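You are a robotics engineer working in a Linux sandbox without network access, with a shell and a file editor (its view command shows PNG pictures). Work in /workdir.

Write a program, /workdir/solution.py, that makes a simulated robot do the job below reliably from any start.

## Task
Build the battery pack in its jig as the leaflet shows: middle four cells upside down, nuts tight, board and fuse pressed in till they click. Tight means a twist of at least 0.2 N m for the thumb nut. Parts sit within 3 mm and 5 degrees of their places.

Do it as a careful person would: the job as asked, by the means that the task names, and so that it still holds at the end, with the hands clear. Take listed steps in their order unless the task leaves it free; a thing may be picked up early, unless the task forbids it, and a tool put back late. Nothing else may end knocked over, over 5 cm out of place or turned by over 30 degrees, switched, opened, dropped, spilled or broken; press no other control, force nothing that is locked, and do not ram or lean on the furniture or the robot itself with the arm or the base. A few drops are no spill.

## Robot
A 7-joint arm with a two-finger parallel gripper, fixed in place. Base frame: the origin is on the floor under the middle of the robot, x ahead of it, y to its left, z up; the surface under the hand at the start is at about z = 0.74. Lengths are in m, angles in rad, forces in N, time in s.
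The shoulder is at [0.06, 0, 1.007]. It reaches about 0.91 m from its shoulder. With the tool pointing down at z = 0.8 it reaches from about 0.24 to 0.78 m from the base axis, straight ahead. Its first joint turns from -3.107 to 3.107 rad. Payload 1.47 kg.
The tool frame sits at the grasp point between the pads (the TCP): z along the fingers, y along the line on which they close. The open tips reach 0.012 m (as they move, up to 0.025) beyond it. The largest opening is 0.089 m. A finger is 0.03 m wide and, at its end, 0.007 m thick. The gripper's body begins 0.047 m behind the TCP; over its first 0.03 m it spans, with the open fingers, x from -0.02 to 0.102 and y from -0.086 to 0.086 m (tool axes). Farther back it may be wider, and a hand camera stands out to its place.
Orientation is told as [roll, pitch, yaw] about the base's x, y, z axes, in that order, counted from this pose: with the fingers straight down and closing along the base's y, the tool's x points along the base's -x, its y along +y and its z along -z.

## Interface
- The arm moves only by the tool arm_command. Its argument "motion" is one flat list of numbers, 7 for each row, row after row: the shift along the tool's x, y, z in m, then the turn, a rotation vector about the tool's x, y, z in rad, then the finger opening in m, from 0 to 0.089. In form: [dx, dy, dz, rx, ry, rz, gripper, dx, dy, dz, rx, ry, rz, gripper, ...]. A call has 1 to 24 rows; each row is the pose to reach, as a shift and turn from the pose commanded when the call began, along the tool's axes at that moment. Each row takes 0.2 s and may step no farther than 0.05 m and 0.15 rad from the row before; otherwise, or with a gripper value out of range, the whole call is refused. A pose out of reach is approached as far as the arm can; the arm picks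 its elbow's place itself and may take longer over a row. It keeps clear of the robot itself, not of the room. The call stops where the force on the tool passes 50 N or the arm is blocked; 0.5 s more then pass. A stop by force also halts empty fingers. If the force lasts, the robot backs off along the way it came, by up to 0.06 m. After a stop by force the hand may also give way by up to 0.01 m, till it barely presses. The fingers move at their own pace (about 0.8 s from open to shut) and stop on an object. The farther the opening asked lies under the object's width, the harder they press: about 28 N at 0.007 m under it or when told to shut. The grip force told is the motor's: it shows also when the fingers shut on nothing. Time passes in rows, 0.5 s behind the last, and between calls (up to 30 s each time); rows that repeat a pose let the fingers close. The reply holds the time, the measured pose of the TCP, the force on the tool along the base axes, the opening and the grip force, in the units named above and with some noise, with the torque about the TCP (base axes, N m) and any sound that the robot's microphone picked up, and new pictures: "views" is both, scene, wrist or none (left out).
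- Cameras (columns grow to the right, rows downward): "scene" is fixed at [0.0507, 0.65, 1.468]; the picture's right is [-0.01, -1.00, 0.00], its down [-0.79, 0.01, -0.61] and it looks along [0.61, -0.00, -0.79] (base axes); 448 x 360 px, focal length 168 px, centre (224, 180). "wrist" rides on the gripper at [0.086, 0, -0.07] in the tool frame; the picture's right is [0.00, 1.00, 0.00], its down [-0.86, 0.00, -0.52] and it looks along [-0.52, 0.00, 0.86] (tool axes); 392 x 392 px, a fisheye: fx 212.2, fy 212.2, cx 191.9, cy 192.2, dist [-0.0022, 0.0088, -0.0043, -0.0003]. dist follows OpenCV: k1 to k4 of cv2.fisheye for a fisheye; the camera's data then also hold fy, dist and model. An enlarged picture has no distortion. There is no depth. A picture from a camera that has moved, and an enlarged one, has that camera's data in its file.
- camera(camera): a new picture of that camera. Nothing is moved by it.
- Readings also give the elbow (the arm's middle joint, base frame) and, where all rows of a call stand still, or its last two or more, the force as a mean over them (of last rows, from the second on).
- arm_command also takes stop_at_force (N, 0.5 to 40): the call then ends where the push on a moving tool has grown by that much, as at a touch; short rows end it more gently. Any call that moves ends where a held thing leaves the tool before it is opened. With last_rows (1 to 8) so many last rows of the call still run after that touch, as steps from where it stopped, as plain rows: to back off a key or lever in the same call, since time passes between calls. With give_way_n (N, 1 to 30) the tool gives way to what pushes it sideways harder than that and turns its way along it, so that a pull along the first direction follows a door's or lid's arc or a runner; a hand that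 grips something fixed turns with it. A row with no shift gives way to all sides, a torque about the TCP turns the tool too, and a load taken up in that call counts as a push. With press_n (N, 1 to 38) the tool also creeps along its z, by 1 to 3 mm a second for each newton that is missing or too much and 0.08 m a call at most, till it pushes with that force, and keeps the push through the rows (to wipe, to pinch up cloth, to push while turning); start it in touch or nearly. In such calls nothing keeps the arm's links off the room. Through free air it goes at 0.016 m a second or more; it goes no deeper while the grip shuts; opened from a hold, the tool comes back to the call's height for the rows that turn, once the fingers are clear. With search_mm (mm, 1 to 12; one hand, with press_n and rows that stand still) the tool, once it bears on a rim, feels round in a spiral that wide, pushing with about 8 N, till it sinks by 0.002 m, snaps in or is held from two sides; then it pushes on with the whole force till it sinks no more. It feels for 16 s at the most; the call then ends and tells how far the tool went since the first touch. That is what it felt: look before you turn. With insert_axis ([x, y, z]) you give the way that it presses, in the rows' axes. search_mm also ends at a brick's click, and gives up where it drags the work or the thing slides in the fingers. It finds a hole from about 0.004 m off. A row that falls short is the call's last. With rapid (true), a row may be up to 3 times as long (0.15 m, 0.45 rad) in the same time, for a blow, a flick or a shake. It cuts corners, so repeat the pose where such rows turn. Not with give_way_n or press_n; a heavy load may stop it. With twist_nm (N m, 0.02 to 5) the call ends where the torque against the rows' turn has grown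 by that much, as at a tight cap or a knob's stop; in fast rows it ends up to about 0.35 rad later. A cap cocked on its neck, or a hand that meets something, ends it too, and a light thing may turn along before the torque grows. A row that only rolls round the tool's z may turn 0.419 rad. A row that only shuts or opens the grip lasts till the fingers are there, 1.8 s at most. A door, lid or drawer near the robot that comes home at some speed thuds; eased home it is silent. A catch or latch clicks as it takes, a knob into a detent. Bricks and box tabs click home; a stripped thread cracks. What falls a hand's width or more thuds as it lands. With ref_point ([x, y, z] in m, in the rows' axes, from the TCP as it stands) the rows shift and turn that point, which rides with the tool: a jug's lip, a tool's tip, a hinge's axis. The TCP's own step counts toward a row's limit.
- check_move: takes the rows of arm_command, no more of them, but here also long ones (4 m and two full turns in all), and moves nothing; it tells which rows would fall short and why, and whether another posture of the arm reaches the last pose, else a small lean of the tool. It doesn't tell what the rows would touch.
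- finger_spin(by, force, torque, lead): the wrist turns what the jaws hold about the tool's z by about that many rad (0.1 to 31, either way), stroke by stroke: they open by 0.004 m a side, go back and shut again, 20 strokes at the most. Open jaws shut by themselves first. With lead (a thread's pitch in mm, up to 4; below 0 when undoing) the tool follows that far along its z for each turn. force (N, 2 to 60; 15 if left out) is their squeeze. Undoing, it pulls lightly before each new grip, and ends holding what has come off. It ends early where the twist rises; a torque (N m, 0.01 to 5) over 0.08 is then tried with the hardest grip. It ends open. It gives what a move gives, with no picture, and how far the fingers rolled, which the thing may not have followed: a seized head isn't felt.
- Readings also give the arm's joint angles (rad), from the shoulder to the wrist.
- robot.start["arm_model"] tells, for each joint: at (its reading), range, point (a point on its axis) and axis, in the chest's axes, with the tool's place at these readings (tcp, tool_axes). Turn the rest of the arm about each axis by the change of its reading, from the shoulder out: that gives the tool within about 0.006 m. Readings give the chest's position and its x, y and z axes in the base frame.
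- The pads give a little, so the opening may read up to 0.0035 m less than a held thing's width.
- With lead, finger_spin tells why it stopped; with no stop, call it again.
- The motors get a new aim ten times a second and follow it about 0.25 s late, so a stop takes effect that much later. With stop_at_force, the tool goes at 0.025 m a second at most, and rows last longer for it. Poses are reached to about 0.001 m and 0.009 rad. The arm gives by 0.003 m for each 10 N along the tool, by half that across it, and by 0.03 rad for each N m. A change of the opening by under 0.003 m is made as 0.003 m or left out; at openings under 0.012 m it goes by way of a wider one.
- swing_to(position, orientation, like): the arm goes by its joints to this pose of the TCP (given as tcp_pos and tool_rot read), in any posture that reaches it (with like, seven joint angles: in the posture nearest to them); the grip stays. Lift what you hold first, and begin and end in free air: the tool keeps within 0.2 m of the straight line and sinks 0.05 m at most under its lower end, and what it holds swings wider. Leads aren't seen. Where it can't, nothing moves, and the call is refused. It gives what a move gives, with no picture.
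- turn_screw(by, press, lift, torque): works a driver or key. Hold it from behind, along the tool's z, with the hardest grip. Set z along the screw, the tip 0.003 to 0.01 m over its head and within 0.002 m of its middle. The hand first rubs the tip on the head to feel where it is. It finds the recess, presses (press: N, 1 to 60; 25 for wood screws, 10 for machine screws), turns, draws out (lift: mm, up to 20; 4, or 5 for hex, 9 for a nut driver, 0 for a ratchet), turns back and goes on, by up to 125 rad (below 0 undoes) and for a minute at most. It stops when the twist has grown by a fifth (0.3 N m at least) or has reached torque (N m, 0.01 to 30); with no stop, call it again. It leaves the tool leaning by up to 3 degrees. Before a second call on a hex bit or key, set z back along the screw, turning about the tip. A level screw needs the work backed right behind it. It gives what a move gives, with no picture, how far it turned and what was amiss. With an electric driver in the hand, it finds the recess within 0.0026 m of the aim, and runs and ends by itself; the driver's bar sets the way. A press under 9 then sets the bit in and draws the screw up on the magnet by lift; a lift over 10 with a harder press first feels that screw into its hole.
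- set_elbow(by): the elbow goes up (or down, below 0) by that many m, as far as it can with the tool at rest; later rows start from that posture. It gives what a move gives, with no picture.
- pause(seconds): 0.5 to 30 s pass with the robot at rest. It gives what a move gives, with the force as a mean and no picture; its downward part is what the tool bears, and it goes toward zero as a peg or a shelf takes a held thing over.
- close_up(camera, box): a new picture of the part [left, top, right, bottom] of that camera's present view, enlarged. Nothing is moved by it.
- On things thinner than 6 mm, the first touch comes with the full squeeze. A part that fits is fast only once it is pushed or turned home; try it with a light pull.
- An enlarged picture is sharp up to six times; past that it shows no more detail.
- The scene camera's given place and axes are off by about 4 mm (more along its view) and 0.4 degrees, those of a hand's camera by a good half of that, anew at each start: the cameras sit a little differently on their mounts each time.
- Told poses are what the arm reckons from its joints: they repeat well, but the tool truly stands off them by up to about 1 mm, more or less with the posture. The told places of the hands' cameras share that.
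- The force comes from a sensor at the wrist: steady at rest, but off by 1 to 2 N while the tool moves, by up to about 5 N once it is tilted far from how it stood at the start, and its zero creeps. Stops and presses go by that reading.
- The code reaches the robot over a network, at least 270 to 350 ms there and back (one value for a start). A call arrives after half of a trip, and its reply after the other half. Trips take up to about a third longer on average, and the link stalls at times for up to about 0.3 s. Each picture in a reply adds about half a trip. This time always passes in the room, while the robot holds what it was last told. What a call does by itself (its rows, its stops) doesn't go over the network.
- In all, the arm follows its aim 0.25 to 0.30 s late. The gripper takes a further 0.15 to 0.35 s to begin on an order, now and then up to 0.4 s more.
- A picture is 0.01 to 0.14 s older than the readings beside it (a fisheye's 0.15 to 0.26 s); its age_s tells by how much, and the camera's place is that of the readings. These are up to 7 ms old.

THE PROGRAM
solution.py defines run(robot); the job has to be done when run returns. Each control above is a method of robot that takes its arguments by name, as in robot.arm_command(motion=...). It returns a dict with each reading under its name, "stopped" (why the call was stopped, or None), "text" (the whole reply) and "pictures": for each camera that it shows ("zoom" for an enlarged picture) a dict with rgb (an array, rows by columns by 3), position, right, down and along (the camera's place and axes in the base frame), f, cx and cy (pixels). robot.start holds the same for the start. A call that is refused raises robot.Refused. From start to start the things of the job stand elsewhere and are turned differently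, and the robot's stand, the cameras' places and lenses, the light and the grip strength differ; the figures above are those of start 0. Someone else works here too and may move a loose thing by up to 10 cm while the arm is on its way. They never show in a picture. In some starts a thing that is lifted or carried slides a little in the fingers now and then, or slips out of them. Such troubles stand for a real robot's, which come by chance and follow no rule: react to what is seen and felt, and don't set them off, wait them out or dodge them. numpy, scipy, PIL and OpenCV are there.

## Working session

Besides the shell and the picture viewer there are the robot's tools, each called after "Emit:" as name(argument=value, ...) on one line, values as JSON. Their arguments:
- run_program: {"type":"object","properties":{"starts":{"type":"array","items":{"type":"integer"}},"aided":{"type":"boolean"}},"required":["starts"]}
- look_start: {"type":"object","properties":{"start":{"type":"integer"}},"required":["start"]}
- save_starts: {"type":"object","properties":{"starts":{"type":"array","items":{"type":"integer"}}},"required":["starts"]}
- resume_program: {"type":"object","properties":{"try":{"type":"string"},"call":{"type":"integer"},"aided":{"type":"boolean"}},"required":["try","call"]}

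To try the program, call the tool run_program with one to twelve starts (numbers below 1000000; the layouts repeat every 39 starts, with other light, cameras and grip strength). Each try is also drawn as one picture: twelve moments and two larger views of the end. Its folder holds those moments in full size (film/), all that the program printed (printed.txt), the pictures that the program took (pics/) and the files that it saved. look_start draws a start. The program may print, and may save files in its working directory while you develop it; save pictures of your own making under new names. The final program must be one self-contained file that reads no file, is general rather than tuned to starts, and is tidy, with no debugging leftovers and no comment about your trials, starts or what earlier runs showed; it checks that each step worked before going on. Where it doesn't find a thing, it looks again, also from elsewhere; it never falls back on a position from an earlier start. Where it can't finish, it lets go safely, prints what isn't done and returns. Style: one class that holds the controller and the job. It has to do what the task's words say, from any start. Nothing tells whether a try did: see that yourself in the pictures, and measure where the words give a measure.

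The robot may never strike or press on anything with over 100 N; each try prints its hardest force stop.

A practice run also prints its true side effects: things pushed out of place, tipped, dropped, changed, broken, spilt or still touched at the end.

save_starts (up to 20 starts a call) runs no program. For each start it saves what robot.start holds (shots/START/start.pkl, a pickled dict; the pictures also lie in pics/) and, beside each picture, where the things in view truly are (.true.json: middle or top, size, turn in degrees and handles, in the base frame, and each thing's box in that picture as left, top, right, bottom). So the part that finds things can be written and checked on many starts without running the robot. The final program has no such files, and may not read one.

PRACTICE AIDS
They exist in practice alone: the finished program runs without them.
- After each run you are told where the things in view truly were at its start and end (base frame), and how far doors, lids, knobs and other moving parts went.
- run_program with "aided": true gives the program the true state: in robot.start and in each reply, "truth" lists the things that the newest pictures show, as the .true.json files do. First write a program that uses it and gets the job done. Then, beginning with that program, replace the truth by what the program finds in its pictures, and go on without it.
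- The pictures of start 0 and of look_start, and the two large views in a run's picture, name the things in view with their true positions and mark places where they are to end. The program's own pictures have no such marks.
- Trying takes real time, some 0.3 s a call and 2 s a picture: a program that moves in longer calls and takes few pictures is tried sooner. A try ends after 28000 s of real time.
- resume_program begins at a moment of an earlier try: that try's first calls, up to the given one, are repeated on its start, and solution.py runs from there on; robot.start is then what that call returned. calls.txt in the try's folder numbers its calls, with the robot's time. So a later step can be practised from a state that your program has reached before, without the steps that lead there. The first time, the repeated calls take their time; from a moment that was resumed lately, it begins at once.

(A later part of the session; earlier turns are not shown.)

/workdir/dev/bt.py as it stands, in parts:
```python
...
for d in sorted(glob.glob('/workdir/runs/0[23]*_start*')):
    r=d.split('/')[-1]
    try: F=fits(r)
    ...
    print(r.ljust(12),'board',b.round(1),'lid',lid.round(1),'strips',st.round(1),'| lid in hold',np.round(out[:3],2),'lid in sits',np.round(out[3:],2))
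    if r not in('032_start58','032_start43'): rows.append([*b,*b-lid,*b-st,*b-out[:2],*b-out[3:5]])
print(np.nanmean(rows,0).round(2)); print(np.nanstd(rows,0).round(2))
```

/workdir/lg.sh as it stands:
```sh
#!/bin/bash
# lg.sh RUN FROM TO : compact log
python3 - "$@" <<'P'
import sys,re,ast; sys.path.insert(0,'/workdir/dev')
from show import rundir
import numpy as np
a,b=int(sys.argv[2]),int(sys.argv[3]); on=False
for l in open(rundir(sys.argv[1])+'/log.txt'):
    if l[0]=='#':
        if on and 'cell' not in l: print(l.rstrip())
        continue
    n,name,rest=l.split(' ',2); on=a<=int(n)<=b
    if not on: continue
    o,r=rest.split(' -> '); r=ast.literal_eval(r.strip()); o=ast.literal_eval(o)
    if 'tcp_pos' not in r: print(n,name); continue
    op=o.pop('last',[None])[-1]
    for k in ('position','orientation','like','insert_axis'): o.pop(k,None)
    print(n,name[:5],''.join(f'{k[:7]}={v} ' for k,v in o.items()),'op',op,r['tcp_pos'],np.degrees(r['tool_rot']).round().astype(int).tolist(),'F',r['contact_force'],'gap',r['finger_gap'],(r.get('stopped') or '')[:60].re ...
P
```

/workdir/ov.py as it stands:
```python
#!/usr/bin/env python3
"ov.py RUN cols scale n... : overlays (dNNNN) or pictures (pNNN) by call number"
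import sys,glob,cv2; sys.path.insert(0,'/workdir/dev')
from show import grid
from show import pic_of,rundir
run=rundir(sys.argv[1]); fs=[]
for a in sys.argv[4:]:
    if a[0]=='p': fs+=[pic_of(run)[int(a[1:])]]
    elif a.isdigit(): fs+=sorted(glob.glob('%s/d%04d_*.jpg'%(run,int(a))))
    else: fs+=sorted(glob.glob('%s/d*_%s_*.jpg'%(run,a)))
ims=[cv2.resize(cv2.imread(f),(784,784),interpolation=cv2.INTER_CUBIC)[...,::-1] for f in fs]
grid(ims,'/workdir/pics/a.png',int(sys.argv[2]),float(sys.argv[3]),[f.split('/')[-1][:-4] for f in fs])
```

```bash
cd /workdir; cat dev/show.py | head -40; cat build.sh
```

```text
import sys,pickle,cv2,numpy as np
def grid(ims,out,cols,scale=1.0,labels=None):
    ims=[cv2.resize(np.ascontiguousarray(i[...,::-1]) if i.ndim==3 else cv2.cvtColor(i,cv2.COLOR_GRAY2BGR),None,fx=scale,fy=scale,interpolation=cv2.INTER_CUBIC if scale>1 else cv2.INTER_AREA) for i in ims]
    H=max(i.shape[0] for i in ims);W=max(i.shape[1] for i in ims)
    M=np.zeros(((len(ims)+cols-1)//cols*H,cols*W,3),np.uint8)
    for k,i in enumerate(ims):
        if labels: cv2.putText(i,str(labels[k]),(3,14),0,0.5,(255,0,255),1)
        M[k//cols*H:k//cols*H+i.shape[0],k%cols*W:k%cols*W+i.shape[1]]=i
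    cv2.imwrite(out,M)
if __name__=='__main__':
    L=pickle.load(open(sys.argv[1]+'/log.pkl','rb'))
    sel=sys.argv[4:]
    idx=[i for i,e in enumerate(L) if e['tag'] in sel or str(i) in sel or sel==['all']]
    grid([L[i]['pic']['rgb'] for i in idx],'/workdir/pics/a.png',int(sys.argv[2]),float(sys.argv[3]),[f"{i} {L[i]['tag']}" for i in idx])
import json,glob
def load(f):
    d=json.load(open(f[:-4]+'.json')); d={k:(np.array(v) if isinstance(v,list) else v) for k,v in d.items()}
    d['rgb']=cv2.imread(f)[...,::-1].copy(); return d
def loadrun(run): return [load(f) for f in sorted(glob.glob(run+'/pics/*.png'))]

def pic_of(run):
    "call number -> picture file"
    fs=sorted([f for f in glob.glob(run+'/pics/*.png') if 'scene' not in f],key=lambda f:int(f.split('/')[-1].split('_')[0]))
    ns=[int(l.split()[0]) for l in open(run+'/log.txt') if l[0]!='#' and l.split()[1] in('camera','close_up') and "'scene'" not in l]
    d=dict(zip(ns[::-1],fs[::-1])); d.setdefault(0,fs[0]); return d


def rundir(n):
    "8 or '8.1' -> run folder"
    a=str(n).split('.')
    return sorted(glob.glob('/workdir/runs/%03d_start%s'%(int(a[0]),a[1] if len(a)>1 else '*')))[0]
#!/bin/bash
# ./build.sh [final|lib]
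cd /workdir
case "$1" in
 final) cat src/[1-6]_*.py | grep -v '#DBG' > solution.py ;;
 lib) cat src/[1-6]_*.py > dev/lib.py ;;
 *) cat src/[1-6]_*.py src/9_dev.py > solution.py; cat src/[1-6]_*.py > dev/lib.py ;;
esac
python3 -m py_compile solution.py && wc -l solution.py
```

```bash
cd /workdir/dev; sed -i "s|r=d.split('/')\[-1\]|r=d.split('/')[-1].replace('_start','.').lstrip('0')|; s|('032_start58','032_start43')|('32.58','32.43')|" bt.py; python3 bt.py
```

```text
27.1         board [-0.4 -0.3] lid [-0.  -0.2] strips [-0.4 -0.3] | lid in hold [-0.02 -0.46  1.  ] lid in sits [-0.01 -0.31  1.  ]
27.11        board [ 0.1 -0.4] lid [0.7 0.2] strips [0.1 0.4] | lid in hold [ 0.61 -0.2   0.93] lid in sits [ 0.71 -0.43  1.  ]
27.13        board [ 0.2 -0.3] lid [ 0.1 -0.4] strips [0.8 0.2] | lid in hold [ 0.08 -0.65  1.  ] lid in sits [ 0.07 -0.34  1.  ]
27.14        board [-1.  -0.8] lid [-1.2 -0.2] strips [-0.5 -0. ] | lid in hold [-1.56  0.19  0.33] lid in sits [-1.15 -0.77  1.  ]
27.16        board [-0.9  0.1] lid [-0.2  0. ] strips [-1.1  0.3] | lid in hold [-0.05 -0.29  0.94] lid in sits [-0.19  0.12  1.  ]
27.17        board [ 0.6 -0.9] lid [ 0.4 -1.2] strips [ 0.8 -1.2] | lid in hold [ 0.44 -1.12  0.67] lid in sits [ 0.44 -0.94  1.  ]
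27.18        board [-0.5  0. ] lid [-0.2  0.1] strips [-1.4 -0.4] | lid in hold [-0.09 -0.48  0.89] lid in sits [-0.21  0.03  1.  ]
27.19        board [0.8 0. ] lid [0.5 0.1] strips [1.1 0.6] | lid in hold [0.48 0.08 1.  ] lid in sits [0.48 0.02 1.  ]
27.4         board [0.4 0.3] lid [0.1 0.6] strips [0.2 0.6] | lid in hold [0.25 0.38 0.93] lid in sits [0.1  0.33 1.  ]
27.5         board [-0.9  0.2] lid [-0.2 -0.2] strips [ 0.  -1.2] | lid in hold [-0.56 -0.98  0.8 ] lid in sits [-0.15  0.19  1.  ]
27.6         board [ 0.1 -0.7] lid [0.1 0.5] strips [1.1 0.2] | lid in hold [0.12 0.04 0.81] lid in sits [ 0.11 -0.7   1.  ]
27.8         board [-0.7 -0.3] lid [-0.4 -0. ] strips [-0.9 -0.3] | lid in hold [-0.13 -0.93  0.94] lid in sits [-0.4  -0.28  1.  ]
28.39        board [-0.7 -0.6] lid [-0.5 -0.1] strips [-0.7 -1. ] | lid in hold [-0.49  0.3   0.73] lid in sits [-0.5  -0.57  1.  ]
28.40        board [ 0.4 -0.5] lid [ 0.4 -0. ] strips [ 0.9 -0.9] | lid in hold [0.26 0.32 0.94] lid in sits [ 0.41 -0.44  1.  ]
28.45        board [1.1 0.3] lid [0.7 0.6] strips [0.6 0.6] | lid in hold [0.74 0.37 1.  ] lid in sits [0.74 0.33 1.  ]
28.46        board [-0.6  0.6] lid [-0.5  0.6] strips [-0.9 -0.1] | lid in hold [-0.5   0.48  0.73] lid in sits [-0.5   0.63  1.  ]
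28.48        board [-0.1  0.8] lid [-0.2  0.8] strips [-0.4  1.5] | lid in hold [-0.08  0.64  1.  ] lid in sits [-0.17  0.75  1.  ]
28.49        board [0.4 0.4] lid [ 0.4 -0.1] strips [-0.1  0.9] | lid in hold [0.61 0.29 0.85] lid in sits [0.37 0.32 1.  ]
28.51        board [-0.9 -0.2] lid [-0.  -0.4] strips [-0.8 -0.9] | lid in hold [-0.37 -0.73  0.88] lid in sits [-0.04 -0.2   1.  ]
28.52        board [0.5 0.1] lid [0.2 0.1] strips [ 0.5 -0.5] | lid in hold [0.86 0.63 0.94] lid in sits [0.2  0.09 1.  ]
28.54        board [0. 1.] lid [-0.3  0.4] strips [0.2 1.2] | lid in hold [-0.09  0.42  0.94] lid in sits [-0.25  0.96  1.  ]
32.41        board [-1.   0.8] lid [-0.7  0.6] strips [-1.3  0.9] | lid in hold [-0.74 -0.15  0.73] lid in sits [-0.74  0.87  1.  ]
32.43        board [ 2.  -2.8] lid [ 0.1 -0.1] strips [1.7 1. ] | lid in hold [-0.15 -0.16  0.93] lid in sits [ 0.06 -0.79  1.  ]
32.44        board [ 1.3 -0.5] lid [ 1.  -0.1] strips [1.6 0.1] | lid in hold [1.14 0.01 0.93] lid in sits [ 1.   -0.52  1.  ]
32.46        board [-0.7 -0. ] lid [-0.3 -0. ] strips [-0.5 -0. ] | lid in hold [-0.32 -0.03  0.67] lid in sits [-0.32 -0.04  1.  ]
32.50        board [0.2 0.1] lid [-0.   0.2] strips [0.5 0.4] | lid in hold [-0.15  0.5   0.33] lid in sits [-0.03  0.06  1.  ]
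32.53        board [-0.3  0.6] lid [-0.2  0.3] strips [-1. -0.] | lid in hold [-0.21  0.12  0.6 ] lid in sits [-0.17  0.68  1.  ]
32.55        board [ 0.3 -0.4] lid [ 0.1 -0.2] strips [ 0.3 -0.3] | lid in hold [ 0.17 -0.81  0.8 ] lid in sits [ 0.15 -0.35  1.  ]
32.56        board [-0.  -0.2] lid [-0.4  0. ] strips [-0.3 -1.3] | lid in hold [-0.4   0.49  0.47] lid in sits [-0.4  -0.22  1.  ]
32.57        board [ 0.2 -0. ] lid [-0.1 -0. ] strips [-0.1 -0.1] | lid in hold [0.11 0.19 0.95] lid in sits [-0.08 -0.02  1.  ]
32.58        board [ 2.9 -2.8] lid [-0.3 -0.3] strips [ 1.2 -0.5] | lid in hold [-0.27 -0.08  0.6 ] lid in sits [-0.27 -0.73  1.  ]
32.78        board [-0.8 -0.5] lid [-0.5  0.1] strips [-1.7 -0.1] | lid in hold [-0.48  0.39  1.  ] lid in sits [-0.48 -0.48  1.  ]
32.91        board [ 0.2 -1. ] lid [ 0.2 -0.6] strips [ 0.6 -1.3] | lid in hold [ 0.33 -0.64  1.  ] lid in sits [ 0.17 -1.02  1.  ]
[-0.08 -0.07 -0.05 -0.12  0.02 -0.01 -0.08 -0.02 -0.05 -0.  ]
[0.62 0.51 0.34 0.38 0.46 0.57 0.32 0.55 0.34 0.02]
```

```bash
cd /workdir; sed -n '/step 20/,$p' runs/032_start55/dbg.txt | cut -c1-190; grep -A40 "measure circuit" runs/032_start55/fits.txt | cut -c1-170 | head -50
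```

```text
== step 20 circuit board call 511 t 1273.8 cpu 46
circuit board: the fingers didn't close on the circuit board
   insert circuit board drop 0.0 probe 0 0 short -0.0003
   push 12 [0.4324 0.4154 0.8658] [1.1 1.2 9.8] False
   push 23 [0.4324 0.4155 0.8657] [ 0.  -0.3 20.8] False
  [559] arm_command [0.432, 0.4155, 0.8643] F [-2.2, -1.9, 24.4] gap 0.026 {'heard': 'snap'}
   push 34 [0.432  0.4154 0.8641] [-2.  -1.1 33.2] True
  [574] sits circuit board share 1.00 change [-0.1 -0.1  0.2] [0.  0.  0.3] at [0.4396 0.4076 0.8415] | vs clamp lid [ 8.6 -9.4 12.5] tilt 0
  [575] sits circuit board share 1.00 change [0.  0.1 0. ] [ 0. -0. -0.] at [0.4396 0.4077 0.8415] | vs clamp lid [ 8.6 -9.3 12.5] tilt 0
== step 21 fuse call 575 t 1367.2 cpu 48
  REFUSED 584 swing_to it found no way there; nothing moved
  REFUSED 584 swing_to it found no way there; nothing moved
  REFUSED 584 swing_to it found no way there; nothing moved
  REFUSED 584 swing_to it found no way there; nothing moved
fuse: there is no clear way to a pose
  REFUSED 585 swing_to it found no way there; nothing moved
   plug 0 settled [-0.12  0.09 10.11]
   plug 12 [-0.38  0.41  7.97] [-2.1 -2.5 11.1] False
   plug eased [-0.32  0.32  8.11] [-1.5 -0.3  7.6] False
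   plug 0.8 settled [0.19 0.17 9.86]
   plug 12 [0.05 0.42 8.06] [ 0.8 -0.6 10. ] False
   plug eased [0.05 0.42 8.06] [0.9 0.2 8.2] False
   plug -0.8 settled [ 0.23 -0.18  8.41]
   plug 12 [0.13 0.3  7.89] [ 1.6 -3.1 11. ] False
   plug eased [0.13 0.23 7.99] [1.4 0.8 6.8] False
fuse: the fuse doesn't go in
  REFUSED 652 swing_to it found no way there; nothing moved
   plug 0 settled [-0.07  0.69 10.89]
   plug 12 [-0.16  0.59 10.84] [-3.3  0.  10.1] False
   plug eased [-0.17  0.65 10.89] [-2.2  0.2  7. ] False
   plug 0.8 settled [ 0.14  0.58 11.41]
   plug 12 [ 0.07  0.3  11.54] [-8.4 -2.6  9.7] False
   plug eased [ 0.07 -0.16 11.74] [-3.4  1.4  4.2] False
  [740] arm_command [0.4332, 0.4163, 0.8798] F [-1.6, -2.7, 3.5] gap 0.0192 {'stopped': 'stopped in row 6: the force on the tool passed its limit at 53 N (the readi'}
   plug -0.8 settled [-1.16  0.48 12.24]
   plug 12 [-1.21  1.4  12.06] [-3.6  7.2 10. ] False
   plug eased [-1.18  1.5  11.99] [-2.2  3.1  7.8] False
fuse: the fuse doesn't go in
  [780] socket fuse socket share 0.58 change [-0.1  0.1 -0.2] [-0. -0.  0.] at [0.451  0.3966 0.8419] | vs short copper [-16.   14.6   7.9] tilt 0
   plug 0 settled [-0.05  0.04 11.23]
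   plug 12 [ 0.11  0.31 11.01] [-0.  -4.2 10.8] False
   plug eased [ 0.05  0.2  11.06] [-0.4 -0.4  6.8] False
   plug 0.8 settled [-0.34  0.31 11.24]
   plug 12 [-0.27  0.38 10.54] [-1.7 -3.3 11. ] False
   plug eased [-0.2   0.3  10.64] [-1.2  1.5  6.7] False
   plug -0.8 settled [-0.06  0.24 11.12]
   plug 12 [-0.06  0.32 10.92] [-0.8 -4.9 10.7] False
   plug eased [-0.06  0.3  10.92] [-0.2 -0.8  8.1] False
fuse: the fuse doesn't go in
   plug 0 settled [-0.08 -0.27  9.9 ]
   plug 12 [ 0.35 -0.52  4.43] [0.2 0.6 9.6] False
   plug 15 [ 0.24 -0.6   4.43] [ 0.3  0.8 12.8] False
   plug 18 [ 0.22 -0.68  4.1 ] [-0.6  1.6 15.7] False
   plug 21 [ 0.06 -0.69  2.16] [-0.9  0.4 19.6] False
   plug eased [ 0.06 -0.49  2.23] [ 0.1 -2.2  7.7] False
  [885] sits fuse share 0.80 change [-1.3  2.5  0.1] [-0.8  0.9 -0.1] at [0.4499 0.3992 0.8528]
   fingertips 0.0041
   push 12 [0.452  0.3969 0.8874] [ 0.4 -1.4 10.7] False
   push 23 [0.452  0.3971 0.8856] [-0.2 -1.5 20.8] False
  [899] arm_command [0.4516, 0.3969, 0.8832] F [0.8, -0.4, 0.4] gap 0.0 {'stopped': 'stopped in row 1: the force on the tool passed its limit at 50 N (the readi', 'heard': 'snap'}
   push 34 [0.4519 0.3968 0.882 ] [-4.7 -4.6 31.9] True
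  [920] sits fuse share 1.00 change [ 1.4 -1.2 -3.1] [ 0.8 -0.9  0. ] at [0.4511 0.3978 0.8497] | vs short copper [-15.9  15.8  15.7] tilt 0
== end call 920 t 1880.2 cpu 58
   cells 0
  [515] measure circuit board share 0.90 change [-1.6 -0.7  0. ] [-0.  -0.   0.2] at [0.6694 0.2427 0.7494]
  [520] measure circuit board share 0.88 change [-0.1  0.1  0. ] [-0.  0. -0.] at [0.6694 0.2428 0.7495]
  [531] measure circuit board share 0.90 change [ 0.3 -1.   0. ] [-0.   0.   0.5] at [0.6574 0.3006 0.7494] | vs fused circui [-0.6 -0.4  0.4] tilt 0
  [536] measure circuit board share 0.88 change [-0.   0.3  0. ] [-0.  0. -0.] at [0.6573 0.301  0.7495]
  [544] hold circuit board share 0.71 change [-0.1 -0.3 -0.4] [ 0.  -0.1 -0. ] at [0.4392 0.4069 0.8622]
  [574] sits circuit board share 1.00 change [-0.1 -0.1  0.2] [0.  0.  0.3] at [0.4396 0.4076 0.8415] | vs clamp lid [ 8.6 -9.4 12.5] tilt 0
  [575] sits circuit board share 1.00 change [0.  0.1 0. ] [ 0. -0. -0.] at [0.4396 0.4077 0.8415] | vs clamp lid [ 8.6 -9.3 12.5] tilt 0
  [579] measure fuse share 1.00 change [-0.8 -0.7  0. ] [-0.   0.   3.7] at [0.4276 0.3139 0.7421]
  [585] hold fuse share 1.00 change [ 0.2 -0.3  0.1] [0. 0. 0.] at [0.4274 0.3132 0.8784]
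  [590] hold fuse share 1.00 change [ 0.1  0.  -0.1] [-0.  0.  0.] at [0.4004 0.2221 0.803 ]
  [600] measure fuse share 1.00 change [0.5 0.4 0. ] [-0.   0.  -0.2] at [0.4004 0.2229 0.7421]
  [609] hold fuse share 0.91 change [ 0.1 -0.4  0. ] [0.1 0.  0. ] at [0.4509 0.3957 0.8644]
  [610] hold fuse share 0.91 change [ 0.  -0.1 -0. ] [ 0.  0. -0.] at [0.4508 0.3958 0.8645]
  [610] socket fuse socket share 1.00 change [ 0.2 -0.4  0.3] [-0. -0.  0.] at [0.4509 0.3961 0.8424] | vs short copper [-16.1  15.1   8.4] tilt 0
  [622] hold fuse share 0.83 change [ 0.   0.  -0.1] [ 0.  0. -0.] at [0.4513 0.3961 0.8652]
  [622] socket fuse socket share 1.00 change [ 0.1 -0.   0.4] [-0. -0.  0.] at [0.4511 0.3964 0.8425] | vs short copper [-15.9  15.4   8.5] tilt 0
  [632] hold fuse share 0.91 change [ 0. -0. -0.] [ 0.  0. -0.] at [0.452  0.395  0.8633]
  [632] socket fuse socket share 1.00 change [0.1 0.1 0.3] [-0.  0.  0.] at [0.4512 0.3964 0.8424] | vs short copper [-15.8  15.4   8.4] tilt 0
  [652] hold fuse share 1.00 change [ 0.1  0.  -0.1] [ 0.  0. -0.] at [0.4513 0.3965 0.8836]
  [657] hold fuse share 1.00 change [ 0.1 -0.  -0.1] [ 0.  0. -0.] at [0.4022 0.2596 0.8028]
  [667] measure fuse share 1.00 change [ 0.4 -0.9  0. ] [0.  0.  0.3] at [0.4029 0.2591 0.7421]
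  [675] hold fuse share 0.87 change [ 0.4 -0.3 -0.1] [0.9 0.2 0.1] at [0.4506 0.3961 0.8642]
  [676] hold fuse share 0.87 change [ 0. -0. -0.] [ 0.  0. -0.] at [0.4506 0.3962 0.8643]
  [676] socket fuse socket share 0.94 change [0.2 0.1 0.5] [-0.  0.  0.] at [0.4513 0.3964 0.8426] | vs short copper [-15.7  15.4   8.6] tilt 0
  [700] hold fuse share 0.89 change [-0.  0. -0.] [-0.  0.  0.] at [0.4498 0.3955 0.8617]
  [700] socket fuse socket share 0.89 change [-0.1  0.6  0.1] [-0. -0.  0.] at [0.4514 0.3969 0.8422] | vs short copper [-15.6  14.9   8.2] tilt 0
  [732] hold fuse share 0.78 change [-0.  0.  0.] [ 0.  0. -0.] at [0.4525 0.3964 0.8611]
  [732] socket fuse socket share 0.89 change [-0.2  0.8 -0.1] [-0. -0. -0.] at [0.4514 0.3972 0.842 ] | vs short copper [-15.6  15.2   8. ] tilt 0
  [755] hold fuse share 0.96 change [ 0. -0.  0.] [-0. -0.  0.] at [0.4517 0.3981 0.8874]
  [760] hold fuse share 1.00 change [ 0.1 -0.  -0. ] [-0. -0.  0.] at [0.3978 0.2612 0.8026]
  [770] measure fuse share 1.00 change [-0.1  0.5  0. ] [-0.  -0.  -0.1] at [0.3977 0.2617 0.7421]
  [779] hold fuse share 0.89 change [-0.1 -0.3 -0.3] [ 0. -0.  0.] at [0.451  0.3963 0.8645]
  [780] hold fuse share 0.89 change [ 0.  -0.  -0.1] [-0.  0.  0.] at [0.451  0.3964 0.8647]
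  [780] socket fuse socket share 0.58 change [-0.1  0.1 -0.2] [-0. -0.  0.] at [0.451  0.3966 0.8419] | vs short copper [-16.   14.6   7.9] tilt 0
  [798] hold fuse share 0.85 change [ 0.   0.  -0.1] [-0.  0.  0.] at [0.4511 0.3961 0.863 ]
  [798] socket fuse socket share 0.62 change [0.  0.  0.1] [-0. -0.  0.] at [0.4511 0.3965 0.8422] | vs short copper [-15.9  14.5   8.2] tilt 0
  [819] hold fuse share 0.87 change [ 0.1 -0.  -0. ] [-0. -0.  0.] at [0.4513 0.3959 0.8636]
  [819] socket fuse socket share 0.60 change [ 0.1 -0.1  0.1] [-0. -0.  0.] at [0.451  0.3963 0.8422] | vs short copper [-16.   14.3   8.2] tilt 0
  [838] hold fuse share 0.98 change [ 0.1  0.  -0. ] [-0. -0.  0.] at [0.4515 0.3965 0.8863]
  [843] hold fuse share 1.00 change [ 0.1 -0.  -0.1] [-0. -0.  0.] at [0.3973 0.2616 0.8026]
  [853] measure fuse share 1.00 change [-0.1  0.   0. ] [-0.  -0.  -0.2] at [0.3977 0.2613 0.7421]
  [861] hold fuse share 0.96 change [ 0.  -0.2 -0. ] [-0. -0.  0.] at [0.4505 0.3957 0.8647]
  [862] hold fuse share 0.93 change [ 0. -0. -0.] [-0. -0.  0.] at [0.4506 0.3956 0.8648]
  [862] socket fuse socket share 0.96 change [ 0.5 -1.1  0.7] [0. 0. 0.] at [0.4515 0.3976 0.8428] | vs short copper [-15.5  15.6   8.8] tilt 0
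```

```bash
cd /workdir; ./lg.sh 32.55 576 745 | cut -c1-150 | sed 's/arm_c //; s/rows=/r/; s/ gap / g/' | grep -v "^#" | awk 'NR<75 || NR>92' | head -130
```

```text
576 swing  op None [0.412, 0.2992, 0.8995] [0, 59, -132] F [1.3, -0.3, 0.4] g0.05  
577 r3  op 0.05 [0.4117, 0.299, 0.8265] [0, 60, -132] F [1.2, -0.1, 0.7] g0.05  
578 camera
579 close_up
580 r5  op 0.032 [0.4135, 0.3003, 0.7962] [0, 60, -135] F [1.5, -0.3, 0.3] g0.032  
581 stop_at=6 r11  op 0.032 [0.4134, 0.3004, 0.7666] [0, 60, -136] F [1.4, -0.4, 0.4] g0.032  
582 r1  op 0.007 [0.4134, 0.3004, 0.7666] [0, 60, -136] F [1.3, 0.2, 0.7] g0.0192  
583 r4  op 0.007 [0.4132, 0.3002, 0.7919] [0, 60, -136] F [1.5, -0.5, 0.5] g0.0192  
584 r4  op 0.007 [0.4138, 0.2996, 0.9029] [0, 60, -136] F [1.4, -0.5, 0.6] g0.0192  
585 close_up
586 swing  op None [0.4069, 0.2505, 0.9228] [54, 52, -72] F [1.7, -0.5, 0.2] g0.0192  
587 swing  op None [0.4, 0.2025, 0.9026] [0, 59, -90] F [1.2, -0.5, 0.3] g0.0192  
588 r3  op 0.007 [0.4008, 0.2026, 0.8266] [0, 59, -90] F [1.4, -0.2, 0.3] g0.0192  
589 camera
590 close_up
591 r2  op 0.007 [0.4006, 0.2028, 0.7962] [0, 60, -90] F [1.0, -0.6, 0.4] g0.0192  
592 stop_at=3 r17  op 0.007 [0.4002, 0.203, 0.7667] [0, 59, -90] F [1.0, -0.4, 0.4] g0.0192 STOP 17: changed by as much  
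593 r1  op 0.029 [0.4001, 0.2031, 0.7667] [0, 59, -90] F [1.3, -0.3, 0.2] g0.0292  
594 r2  op 0.029 [0.4003, 0.2022, 0.7865] [0, 59, -90] F [1.2, -0.3, 0.3] g0.0292  
595 r4  op 0.029 [0.4003, 0.2025, 0.9003] [0, 59, -90] F [1.5, -0.2, 0.2] g0.0292  
596 r1  op 0.089 [0.4004, 0.2025, 0.9003] [0, 59, -90] F [1.3, -0.4, 0.1] g0.0887  
597 camera
598 r3  op 0.089 [0.4002, 0.2029, 0.8263] [0, 60, -90] F [1.4, -0.3, 0.9] g0.0887  
599 camera
600 close_up
601 r5  op 0.032 [0.401, 0.2025, 0.7964] [0, 59, -90] F [1.2, -0.7, 0.2] g0.032  
602 stop_at=6 r11  op 0.032 [0.401, 0.2027, 0.7661] [0, 59, -90] F [1.3, -0.3, 0.5] g0.032  
603 r1  op 0.007 [0.4009, 0.2026, 0.7662] [0, 59, -90] F [1.0, -0.4, 0.5] g0.0192  
604 r4  op 0.007 [0.4007, 0.2024, 0.7914] [0, 59, -90] F [1.3, -0.5, 0.2] g0.0192  
605 r4  op 0.007 [0.4002, 0.2025, 0.9026] [0, 59, -90] F [1.4, -0.3, 0.1] g0.0192  
606 swing  op None [0.4173, 0.3083, 0.926] [-17, 19, -63] F [1.0, -0.7, 0.5] g0.0192  
607 swing  op None [0.4346, 0.4123, 0.9059] [0, -28, -45] F [1.4, -0.6, 0.3] g0.0192  
608 r1  op 0.007 [0.4344, 0.4127, 0.8863] [0, -28, -45] F [1.5, -0.3, 0.5] g0.0192  
609 close_up
610 close_up
611 r6  op 0.007 [0.4346, 0.4128, 0.8814] [0, -28, -45] F [1.3, -0.6, 0.3] g0.0192  
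612 stop_at=3 r5  op 0.007 [0.4345, 0.413, 0.8796] [0, -28, -45] F [1.2, -1.0, 0.9] g0.0192 STOP 4: changed by as much a 
613 r1  op 0.007 [0.4346, 0.4131, 0.8794] [0, -28, -44] F [-1.1, -1.9, 5.9] g0.0192  
614 r1  op 0.007 [0.4346, 0.413, 0.8794] [0, -28, -44] F [-1.1, -1.8, 8.9] g0.0192  
615 r1  op 0.007 [0.4346, 0.413, 0.8794] [0, -28, -44] F [-1.1, -1.7, 8.6] g0.0192  
616 r1  op 0.007 [0.4346, 0.4129, 0.8794] [0, -28, -45] F [-0.4, -0.6, 9.4] g0.0192  
617 r1  op 0.007 [0.4347, 0.413, 0.8794] [0, -28, -45] F [-1.9, -0.9, 11.4] g0.0192  
618 r1  op 0.007 [0.4346, 0.413, 0.8794] [1, -28, -45] F [-0.3, -0.7, 9.4] g0.0192  
619 r1  op 0.007 [0.4346, 0.4129, 0.8795] [1, -28, -45] F [0.0, 0.2, 7.9] g0.0192  
620 r1  op 0.007 [0.4342, 0.4107, 0.8796] [0, -28, -44] F [1.2, -0.3, 0.6] g0.0192  
621 r1  op 0.007 [0.435, 0.4126, 0.8865] [0, -28, -45] F [1.0, -0.6, 0.3] g0.0192  
622 close_up
623 r6  op 0.007 [0.436, 0.4122, 0.8814] [0, -28, -45] F [1.2, -0.7, 0.5] g0.0192  
624 stop_at=3 r5  op 0.007 [0.4361, 0.4124, 0.8797] [0, -28, -45] F [0.9, -0.6, 0.6] g0.0192 STOP 4: changed by as much a 
625 r1  op 0.007 [0.4362, 0.4124, 0.8796] [0, -28, -45] F [0.0, -2.0, 5.6] g0.0192  
626 r1  op 0.007 [0.4361, 0.4124, 0.8796] [0, -28, -45] F [1.1, -2.5, 8.2] g0.0192  
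627 r1  op 0.007 [0.4361, 0.4124, 0.8796] [0, -28, -45] F [0.9, -2.8, 9.7] g0.0192  
628 r1  op 0.007 [0.436, 0.4124, 0.8796] [0, -28, -45] F [1.3, -1.7, 10.5] g0.0192  
629 r1  op 0.007 [0.436, 0.4124, 0.8796] [0, -28, -45] F [2.0, -1.2, 8.7] g0.0192  
630 r1  op 0.007 [0.4346, 0.4116, 0.8798] [0, -28, -45] F [2.3, 0.3, 2.3] g0.0192  
631 r1  op 0.007 [0.4353, 0.4116, 0.8842] [0, -28, -44] F [0.9, -0.5, 0.2] g0.0192  
632 close_up
633 r6  op 0.007 [0.4343, 0.4132, 0.8796] [0, -28, -44] F [1.1, -0.3, 0.5] g0.0192  
634 r6  op 0.007 [0.4343, 0.4136, 0.8796] [0, -28, -44] F [0.8, -0.7, 0.8] g0.0192  
635 r6  op 0.007 [0.4343, 0.4139, 0.8798] [0, -28, -44] F [0.9, -0.7, 0.4] g0.0192  
636 r6  op 0.007 [0.4346, 0.4136, 0.8798] [0, -28, -44] F [0.9, -0.6, 0.5] g0.0192  
637 r6  op 0.007 [0.4347, 0.4135, 0.8798] [0, -28, -44] F [0.4, -0.9, 1.0] g0.0192  
638 r6  op 0.007 [0.4347, 0.4136, 0.8798] [0, -28, -44] F [0.8, -0.6, 0.3] g0.0192  
639 r6  op 0.007 [0.4349, 0.4133, 0.8797] [0, -28, -44] F [1.0, -0.4, 0.6] g0.0192  
640 r6  op 0.007 [0.4346, 0.4132, 0.8797] [0, -28, -44] F [0.8, -0.3, 0.5] g0.0192  
641 stop_at=3 r5  op 0.007 [0.4347, 0.4133, 0.8796] [0, -28, -44] F [1.0, -0.3, 0.8] g0.0192 STOP 3: changed by as much a 
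642 r1  op 0.007 [0.4348, 0.4134, 0.8796] [0, -28, -44] F [-0.5, -2.1, 5.6] g0.0192  
643 r1  op 0.007 [0.4348, 0.4133, 0.8793] [0, -28, -45] F [-0.2, -1.9, 8.1] g0.0192  
644 r1  op 0.007 [0.4348, 0.4134, 0.8792] [0, -28, -45] F [-0.8, -2.6, 10.0] g0.0192  
645 r1  op 0.007 [0.4348, 0.4134, 0.8792] [0, -28, -45] F [-0.8, -2.7, 9.9] g0.0192  
646 r1  op 0.007 [0.4348, 0.4135, 0.8792] [0, -28, -44] F [-0.2, -3.6, 11.5] g0.0192  
647 r1  op 0.007 [0.4347, 0.4134, 0.8792] [0, -28, -45] F [1.6, -1.4, 9.3] g0.0192  
648 r1  op 0.007 [0.4347, 0.4134, 0.8793] [0, -28, -45] F [2.3, -0.7, 7.3] g0.0192  
649 r1  op 0.007 [0.4332, 0.4122, 0.8799] [0, -28, -44] F [1.4, -0.4, 1.1] g0.0192  
668 r5  op 0.032 [0.3856, 0.2592, 0.7971] [0, 54, -180] F [0.8, -0.6, 0.4] g0.0325  
669 stop_at=6 r10  op 0.032 [0.3857, 0.2585, 0.7675] [0, 54, -180] F [0.7, -0.4, 0.2] g0.0325  
670 r1  op 0.007 [0.3862, 0.2592, 0.7677] [0, 54, -180] F [0.8, -0.6, 0.6] g0.0192  
671 r4  op 0.007 [0.3853, 0.2587, 0.7925] [0, 54, -180] F [0.7, -0.6, 0.2] g0.0192  
672 r4  op 0.007 [0.3852, 0.258, 0.9032] [0, 54, -180] F [0.8, -0.5, 0.4] g0.0192  
673 swing  op None [0.433, 0.4136, 0.9041] [0, -33, -44] F [0.5, -0.6, 0.3] g0.0192  
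674 r1  op 0.007 [0.4333, 0.4139, 0.8818] [0, -33, -44] F [0.8, -0.5, 0.6] g0.0192  
675 close_up
676 close_up
677 r6  op 0.007 [0.4337, 0.4139, 0.8798] [1, -33, -44] F [-0.8, -1.1, 3.7] g0.0192  
678 r6  op 0.007 [0.4343, 0.4129, 0.8795] [1, -33, -45] F [-1.0, -3.1, 7.1] g0.0192  
679 r6  op 0.007 [0.4347, 0.4131, 0.8794] [1, -33, -45] F [-0.9, -2.5, 7.3] g0.0192  
680 r6  op 0.007 [0.4343, 0.4131, 0.8795] [1, -34, -44] F [-1.2, -4.7, 9.6] g0.0192  
681 r6  op 0.007 [0.4342, 0.413, 0.8794] [1, -33, -45] F [0.4, -6.4, 13.1] g0.0192  
682 r6  op 0.007 [0.4343, 0.4136, 0.879] [1, -34, -45] F [0.7, -7.5, 15.9] g0.0192  
683 r6  op 0.007 [0.4343, 0.4137, 0.879] [1, -33, -45] F [0.7, -7.2, 16.0] g0.0192  
684 r6  op 0.007 [0.4343, 0.4141, 0.879] [1, -33, -44] F [0.6, -7.4, 16.0] g0.0192  
685 stop_at=3 r5  op 0.007 [0.4342, 0.4141, 0.8793] [1, -33, -44] F [1.0, -0.4, 1.8] g0.0192 STOP 3: changed by as much a 
686 r1  op 0.007 [0.4342, 0.4141, 0.8793] [1, -33, -44] F [-0.6, -2.7, 8.0] g0.0192  
687 r1  op 0.007 [0.4343, 0.4141, 0.879] [1, -33, -44] F [-3.3, -4.3, 12.6] g0.0192  
688 r1  op 0.007 [0.4343, 0.4141, 0.8789] [1, -33, -44] F [-3.4, -4.1, 15.9] g0.0192  
689 r1  op 0.007 [0.4342, 0.4141, 0.8789] [1, -33, -44] F [-3.5, -6.1, 20.8] g0.0192  
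690 r1  op 0.007 [0.4342, 0.4141, 0.8789] [1, -33, -44] F [-4.7, -7.4, 24.2] g0.0192  
691 r1  op 0.007 [0.4342, 0.4141, 0.8788] [1, -33, -45] F [-3.2, -5.5, 23.8] g0.0192  
692 r1  op 0.007 [0.4342, 0.4141, 0.8788] [1, -33, -45] F [-3.4, -6.2, 25.4] g0.0192  
693 r1  op 0.007 [0.434, 0.414, 0.8789] [1, -33, -45] F [-1.4, -4.8, 24.5] g0.0192  
694 r1  op 0.007 [0.434, 0.414, 0.8789] [1, -33, -45] F [-1.7, -5.1, 26.1] g0.0192  
695 r1  op 0.007 [0.434, 0.414, 0.8789] [1, -33, -45] F [-1.1, -4.5, 24.6] g0.0192  
696 r1  op 0.007 [0.434, 0.4141, 0.8789] [1, -33, -45] F [-0.8, -5.7, 23.0] g0.0192  
697 r1  op 0.007 [0.4339, 0.414, 0.879] [1, -33, -45] F [1.5, -3.0, 14.8] g0.0192  
698 r1  op 0.007 [0.434, 0.4139, 0.8791] [1, -33, -45] F [4.6, 1.4, 8.2] g0.0192  
699 r1  op 0.007 [0.4322, 0.4129, 0.8796] [0, -33, -44] F [3.0, 0.6, 3.7] g0.0192  
700 close_up
701 r6  op 0.007 [0.4336, 0.4133, 0.8794] [1, -34, -44] F [-1.6, -3.6, 9.1] g0.0192  
702 r6  op 0.007 [0.4361, 0.4129, 0.8794] [1, -33, -44] F [-1.7, -4.4, 12.3] g0.0192  
703 r6  op 0.007 [0.4359, 0.4129, 0.8794] [1, -33, -45] F [-1.7, -7.3, 16.1] g0.0192  
704 r6  op 0.007 [0.4359, 0.4132, 0.8794] [1, -33, -44] F [-1.6, -11.4, 20.5] g0.0192  
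705 r6  op 0.007 [0.4355, 0.4131, 0.8793] [1, -34, -45] F [0.4, -11.7, 22.8] g0.0192  
706 r6  op 0.007 [0.4354, 0.4135, 0.8792] [1, -33, -45] F [3.1, -14.1, 26.0] g0.0192  
707 r6  op 0.007 [0.4351, 0.4135, 0.8792] [1, -33, -44] F [3.7, -16.4, 29.5] g0.0192  
708 r6  op 0.007 [0.4349, 0.4139, 0.879] [1, -34, -45] F [6.6, -18.3, 32.3] g0.0192  
709 stop_at=3 r5  op 0.007 [0.435, 0.414, 0.8794] [1, -34, -45] F [-1.3, -2.4, 4.0] g0.0192 STOP 3: changed by as much a 
710 r1  op 0.007 [0.4349, 0.414, 0.8794] [1, -34, -45] F [-2.8, -4.3, 9.2] g0.0192  
711 r1  op 0.007 [0.4349, 0.414, 0.8794] [1, -34, -45] F [-3.1, -6.4, 13.8] g0.0192  
712 r1  op 0.007 [0.4349, 0.414, 0.8793] [1, -34, -45] F [-4.6, -8.1, 18.7] g0.0192  
713 r1  op 0.007 [0.4348, 0.4139, 0.8792] [1, -34, -45] F [-5.0, -8.7, 24.2] g0.0192  
714 r1  op 0.007 [0.4348, 0.4139, 0.8792] [1, -34, -45] F [-4.8, -10.3, 28.5] g0.0192  
715 r1  op 0.007 [0.4347, 0.414, 0.879] [1, -34, -45] F [-4.7, -11.8, 32.8] g0.0192  
716 r1  op 0.007 [0.4347, 0.414, 0.8789] [1, -34, -45] F [-6.0, -13.6, 36.4] g0.0192  
717 r1  op 0.007 [0.4346, 0.4139, 0.8789] [1, -34, -45] F [-4.0, -12.4, 37.6] g0.0192  
718 r1  op 0.007 [0.4346, 0.4139, 0.8789] [1, -34, -45] F [-2.9, -13.1, 39.2] g0.0192  
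719 r1  op 0.007 [0.4345, 0.4139, 0.8789] [1, -34, -45] F [-2.9, -13.0, 39.0] g0.0192  
720 r1  op 0.007 [0.4345, 0.4139, 0.8789] [1, -34, -45] F [-2.3, -13.9, 40.5] g0.0192  
721 r1  op 0.007 [0.4345, 0.4139, 0.8789] [2, -34, -45] F [-2.1, -13.7, 40.5] g0.0192  
722 r1  op 0.007 [0.4345, 0.4139, 0.8789] [2, -34, -45] F [-0.9, -13.6, 40.4] g0.0192  
723 r1  op 0.007 [0.4344, 0.4139, 0.8788] [2, -34, -45] F [-1.2, -14.7, 41.8] g0.0192  
```

```bash
cd /workdir; ./ov.py 32.55 3 0.62 609 610 675 700 780 ; grep -n "^609\|^675\|^779\|^861" runs/032_start55/log.txt | head; grep "^608\|^674\|^778\|^860" runs/032_start55/log.txt | grep -o "^[0-9]*\|'joint angles': [^]]*"
```

```text
657:609 close_up {'camera': 'wrist', 'box': [159, 206, 224, 271]} -> {'5.64 times; it has an f, cx and cy of its own': ''}
723:675 close_up {'camera': 'wrist', 'box': [159, 208, 224, 273]} -> {'5.60 times; it has an f, cx and cy of its own': ''}
827:779 close_up {'camera': 'wrist', 'box': [159, 206, 224, 272]} -> {'5.54 times; it has an f, cx and cy of its own': ''}
909:861 close_up {'camera': 'wrist', 'box': [159, 207, 224, 273]} -> {'5.53 times; it has an f, cx and cy of its own': ''}
608
'joint angles': [1.016, 0.443, -0.009, 1.724, -0.524, 1.14, -1.093
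674
'joint angles': [1.07, 0.482, -0.031, 1.698, -0.588, 1.187, -1.038
778
'joint angles': [1.08, 0.478, -0.047, 1.7, -0.581, 1.182, -1.044
860
'joint angles': [0.499, 0.482, 0.049, 1.698, 0.583, 1.187, 1.037
```

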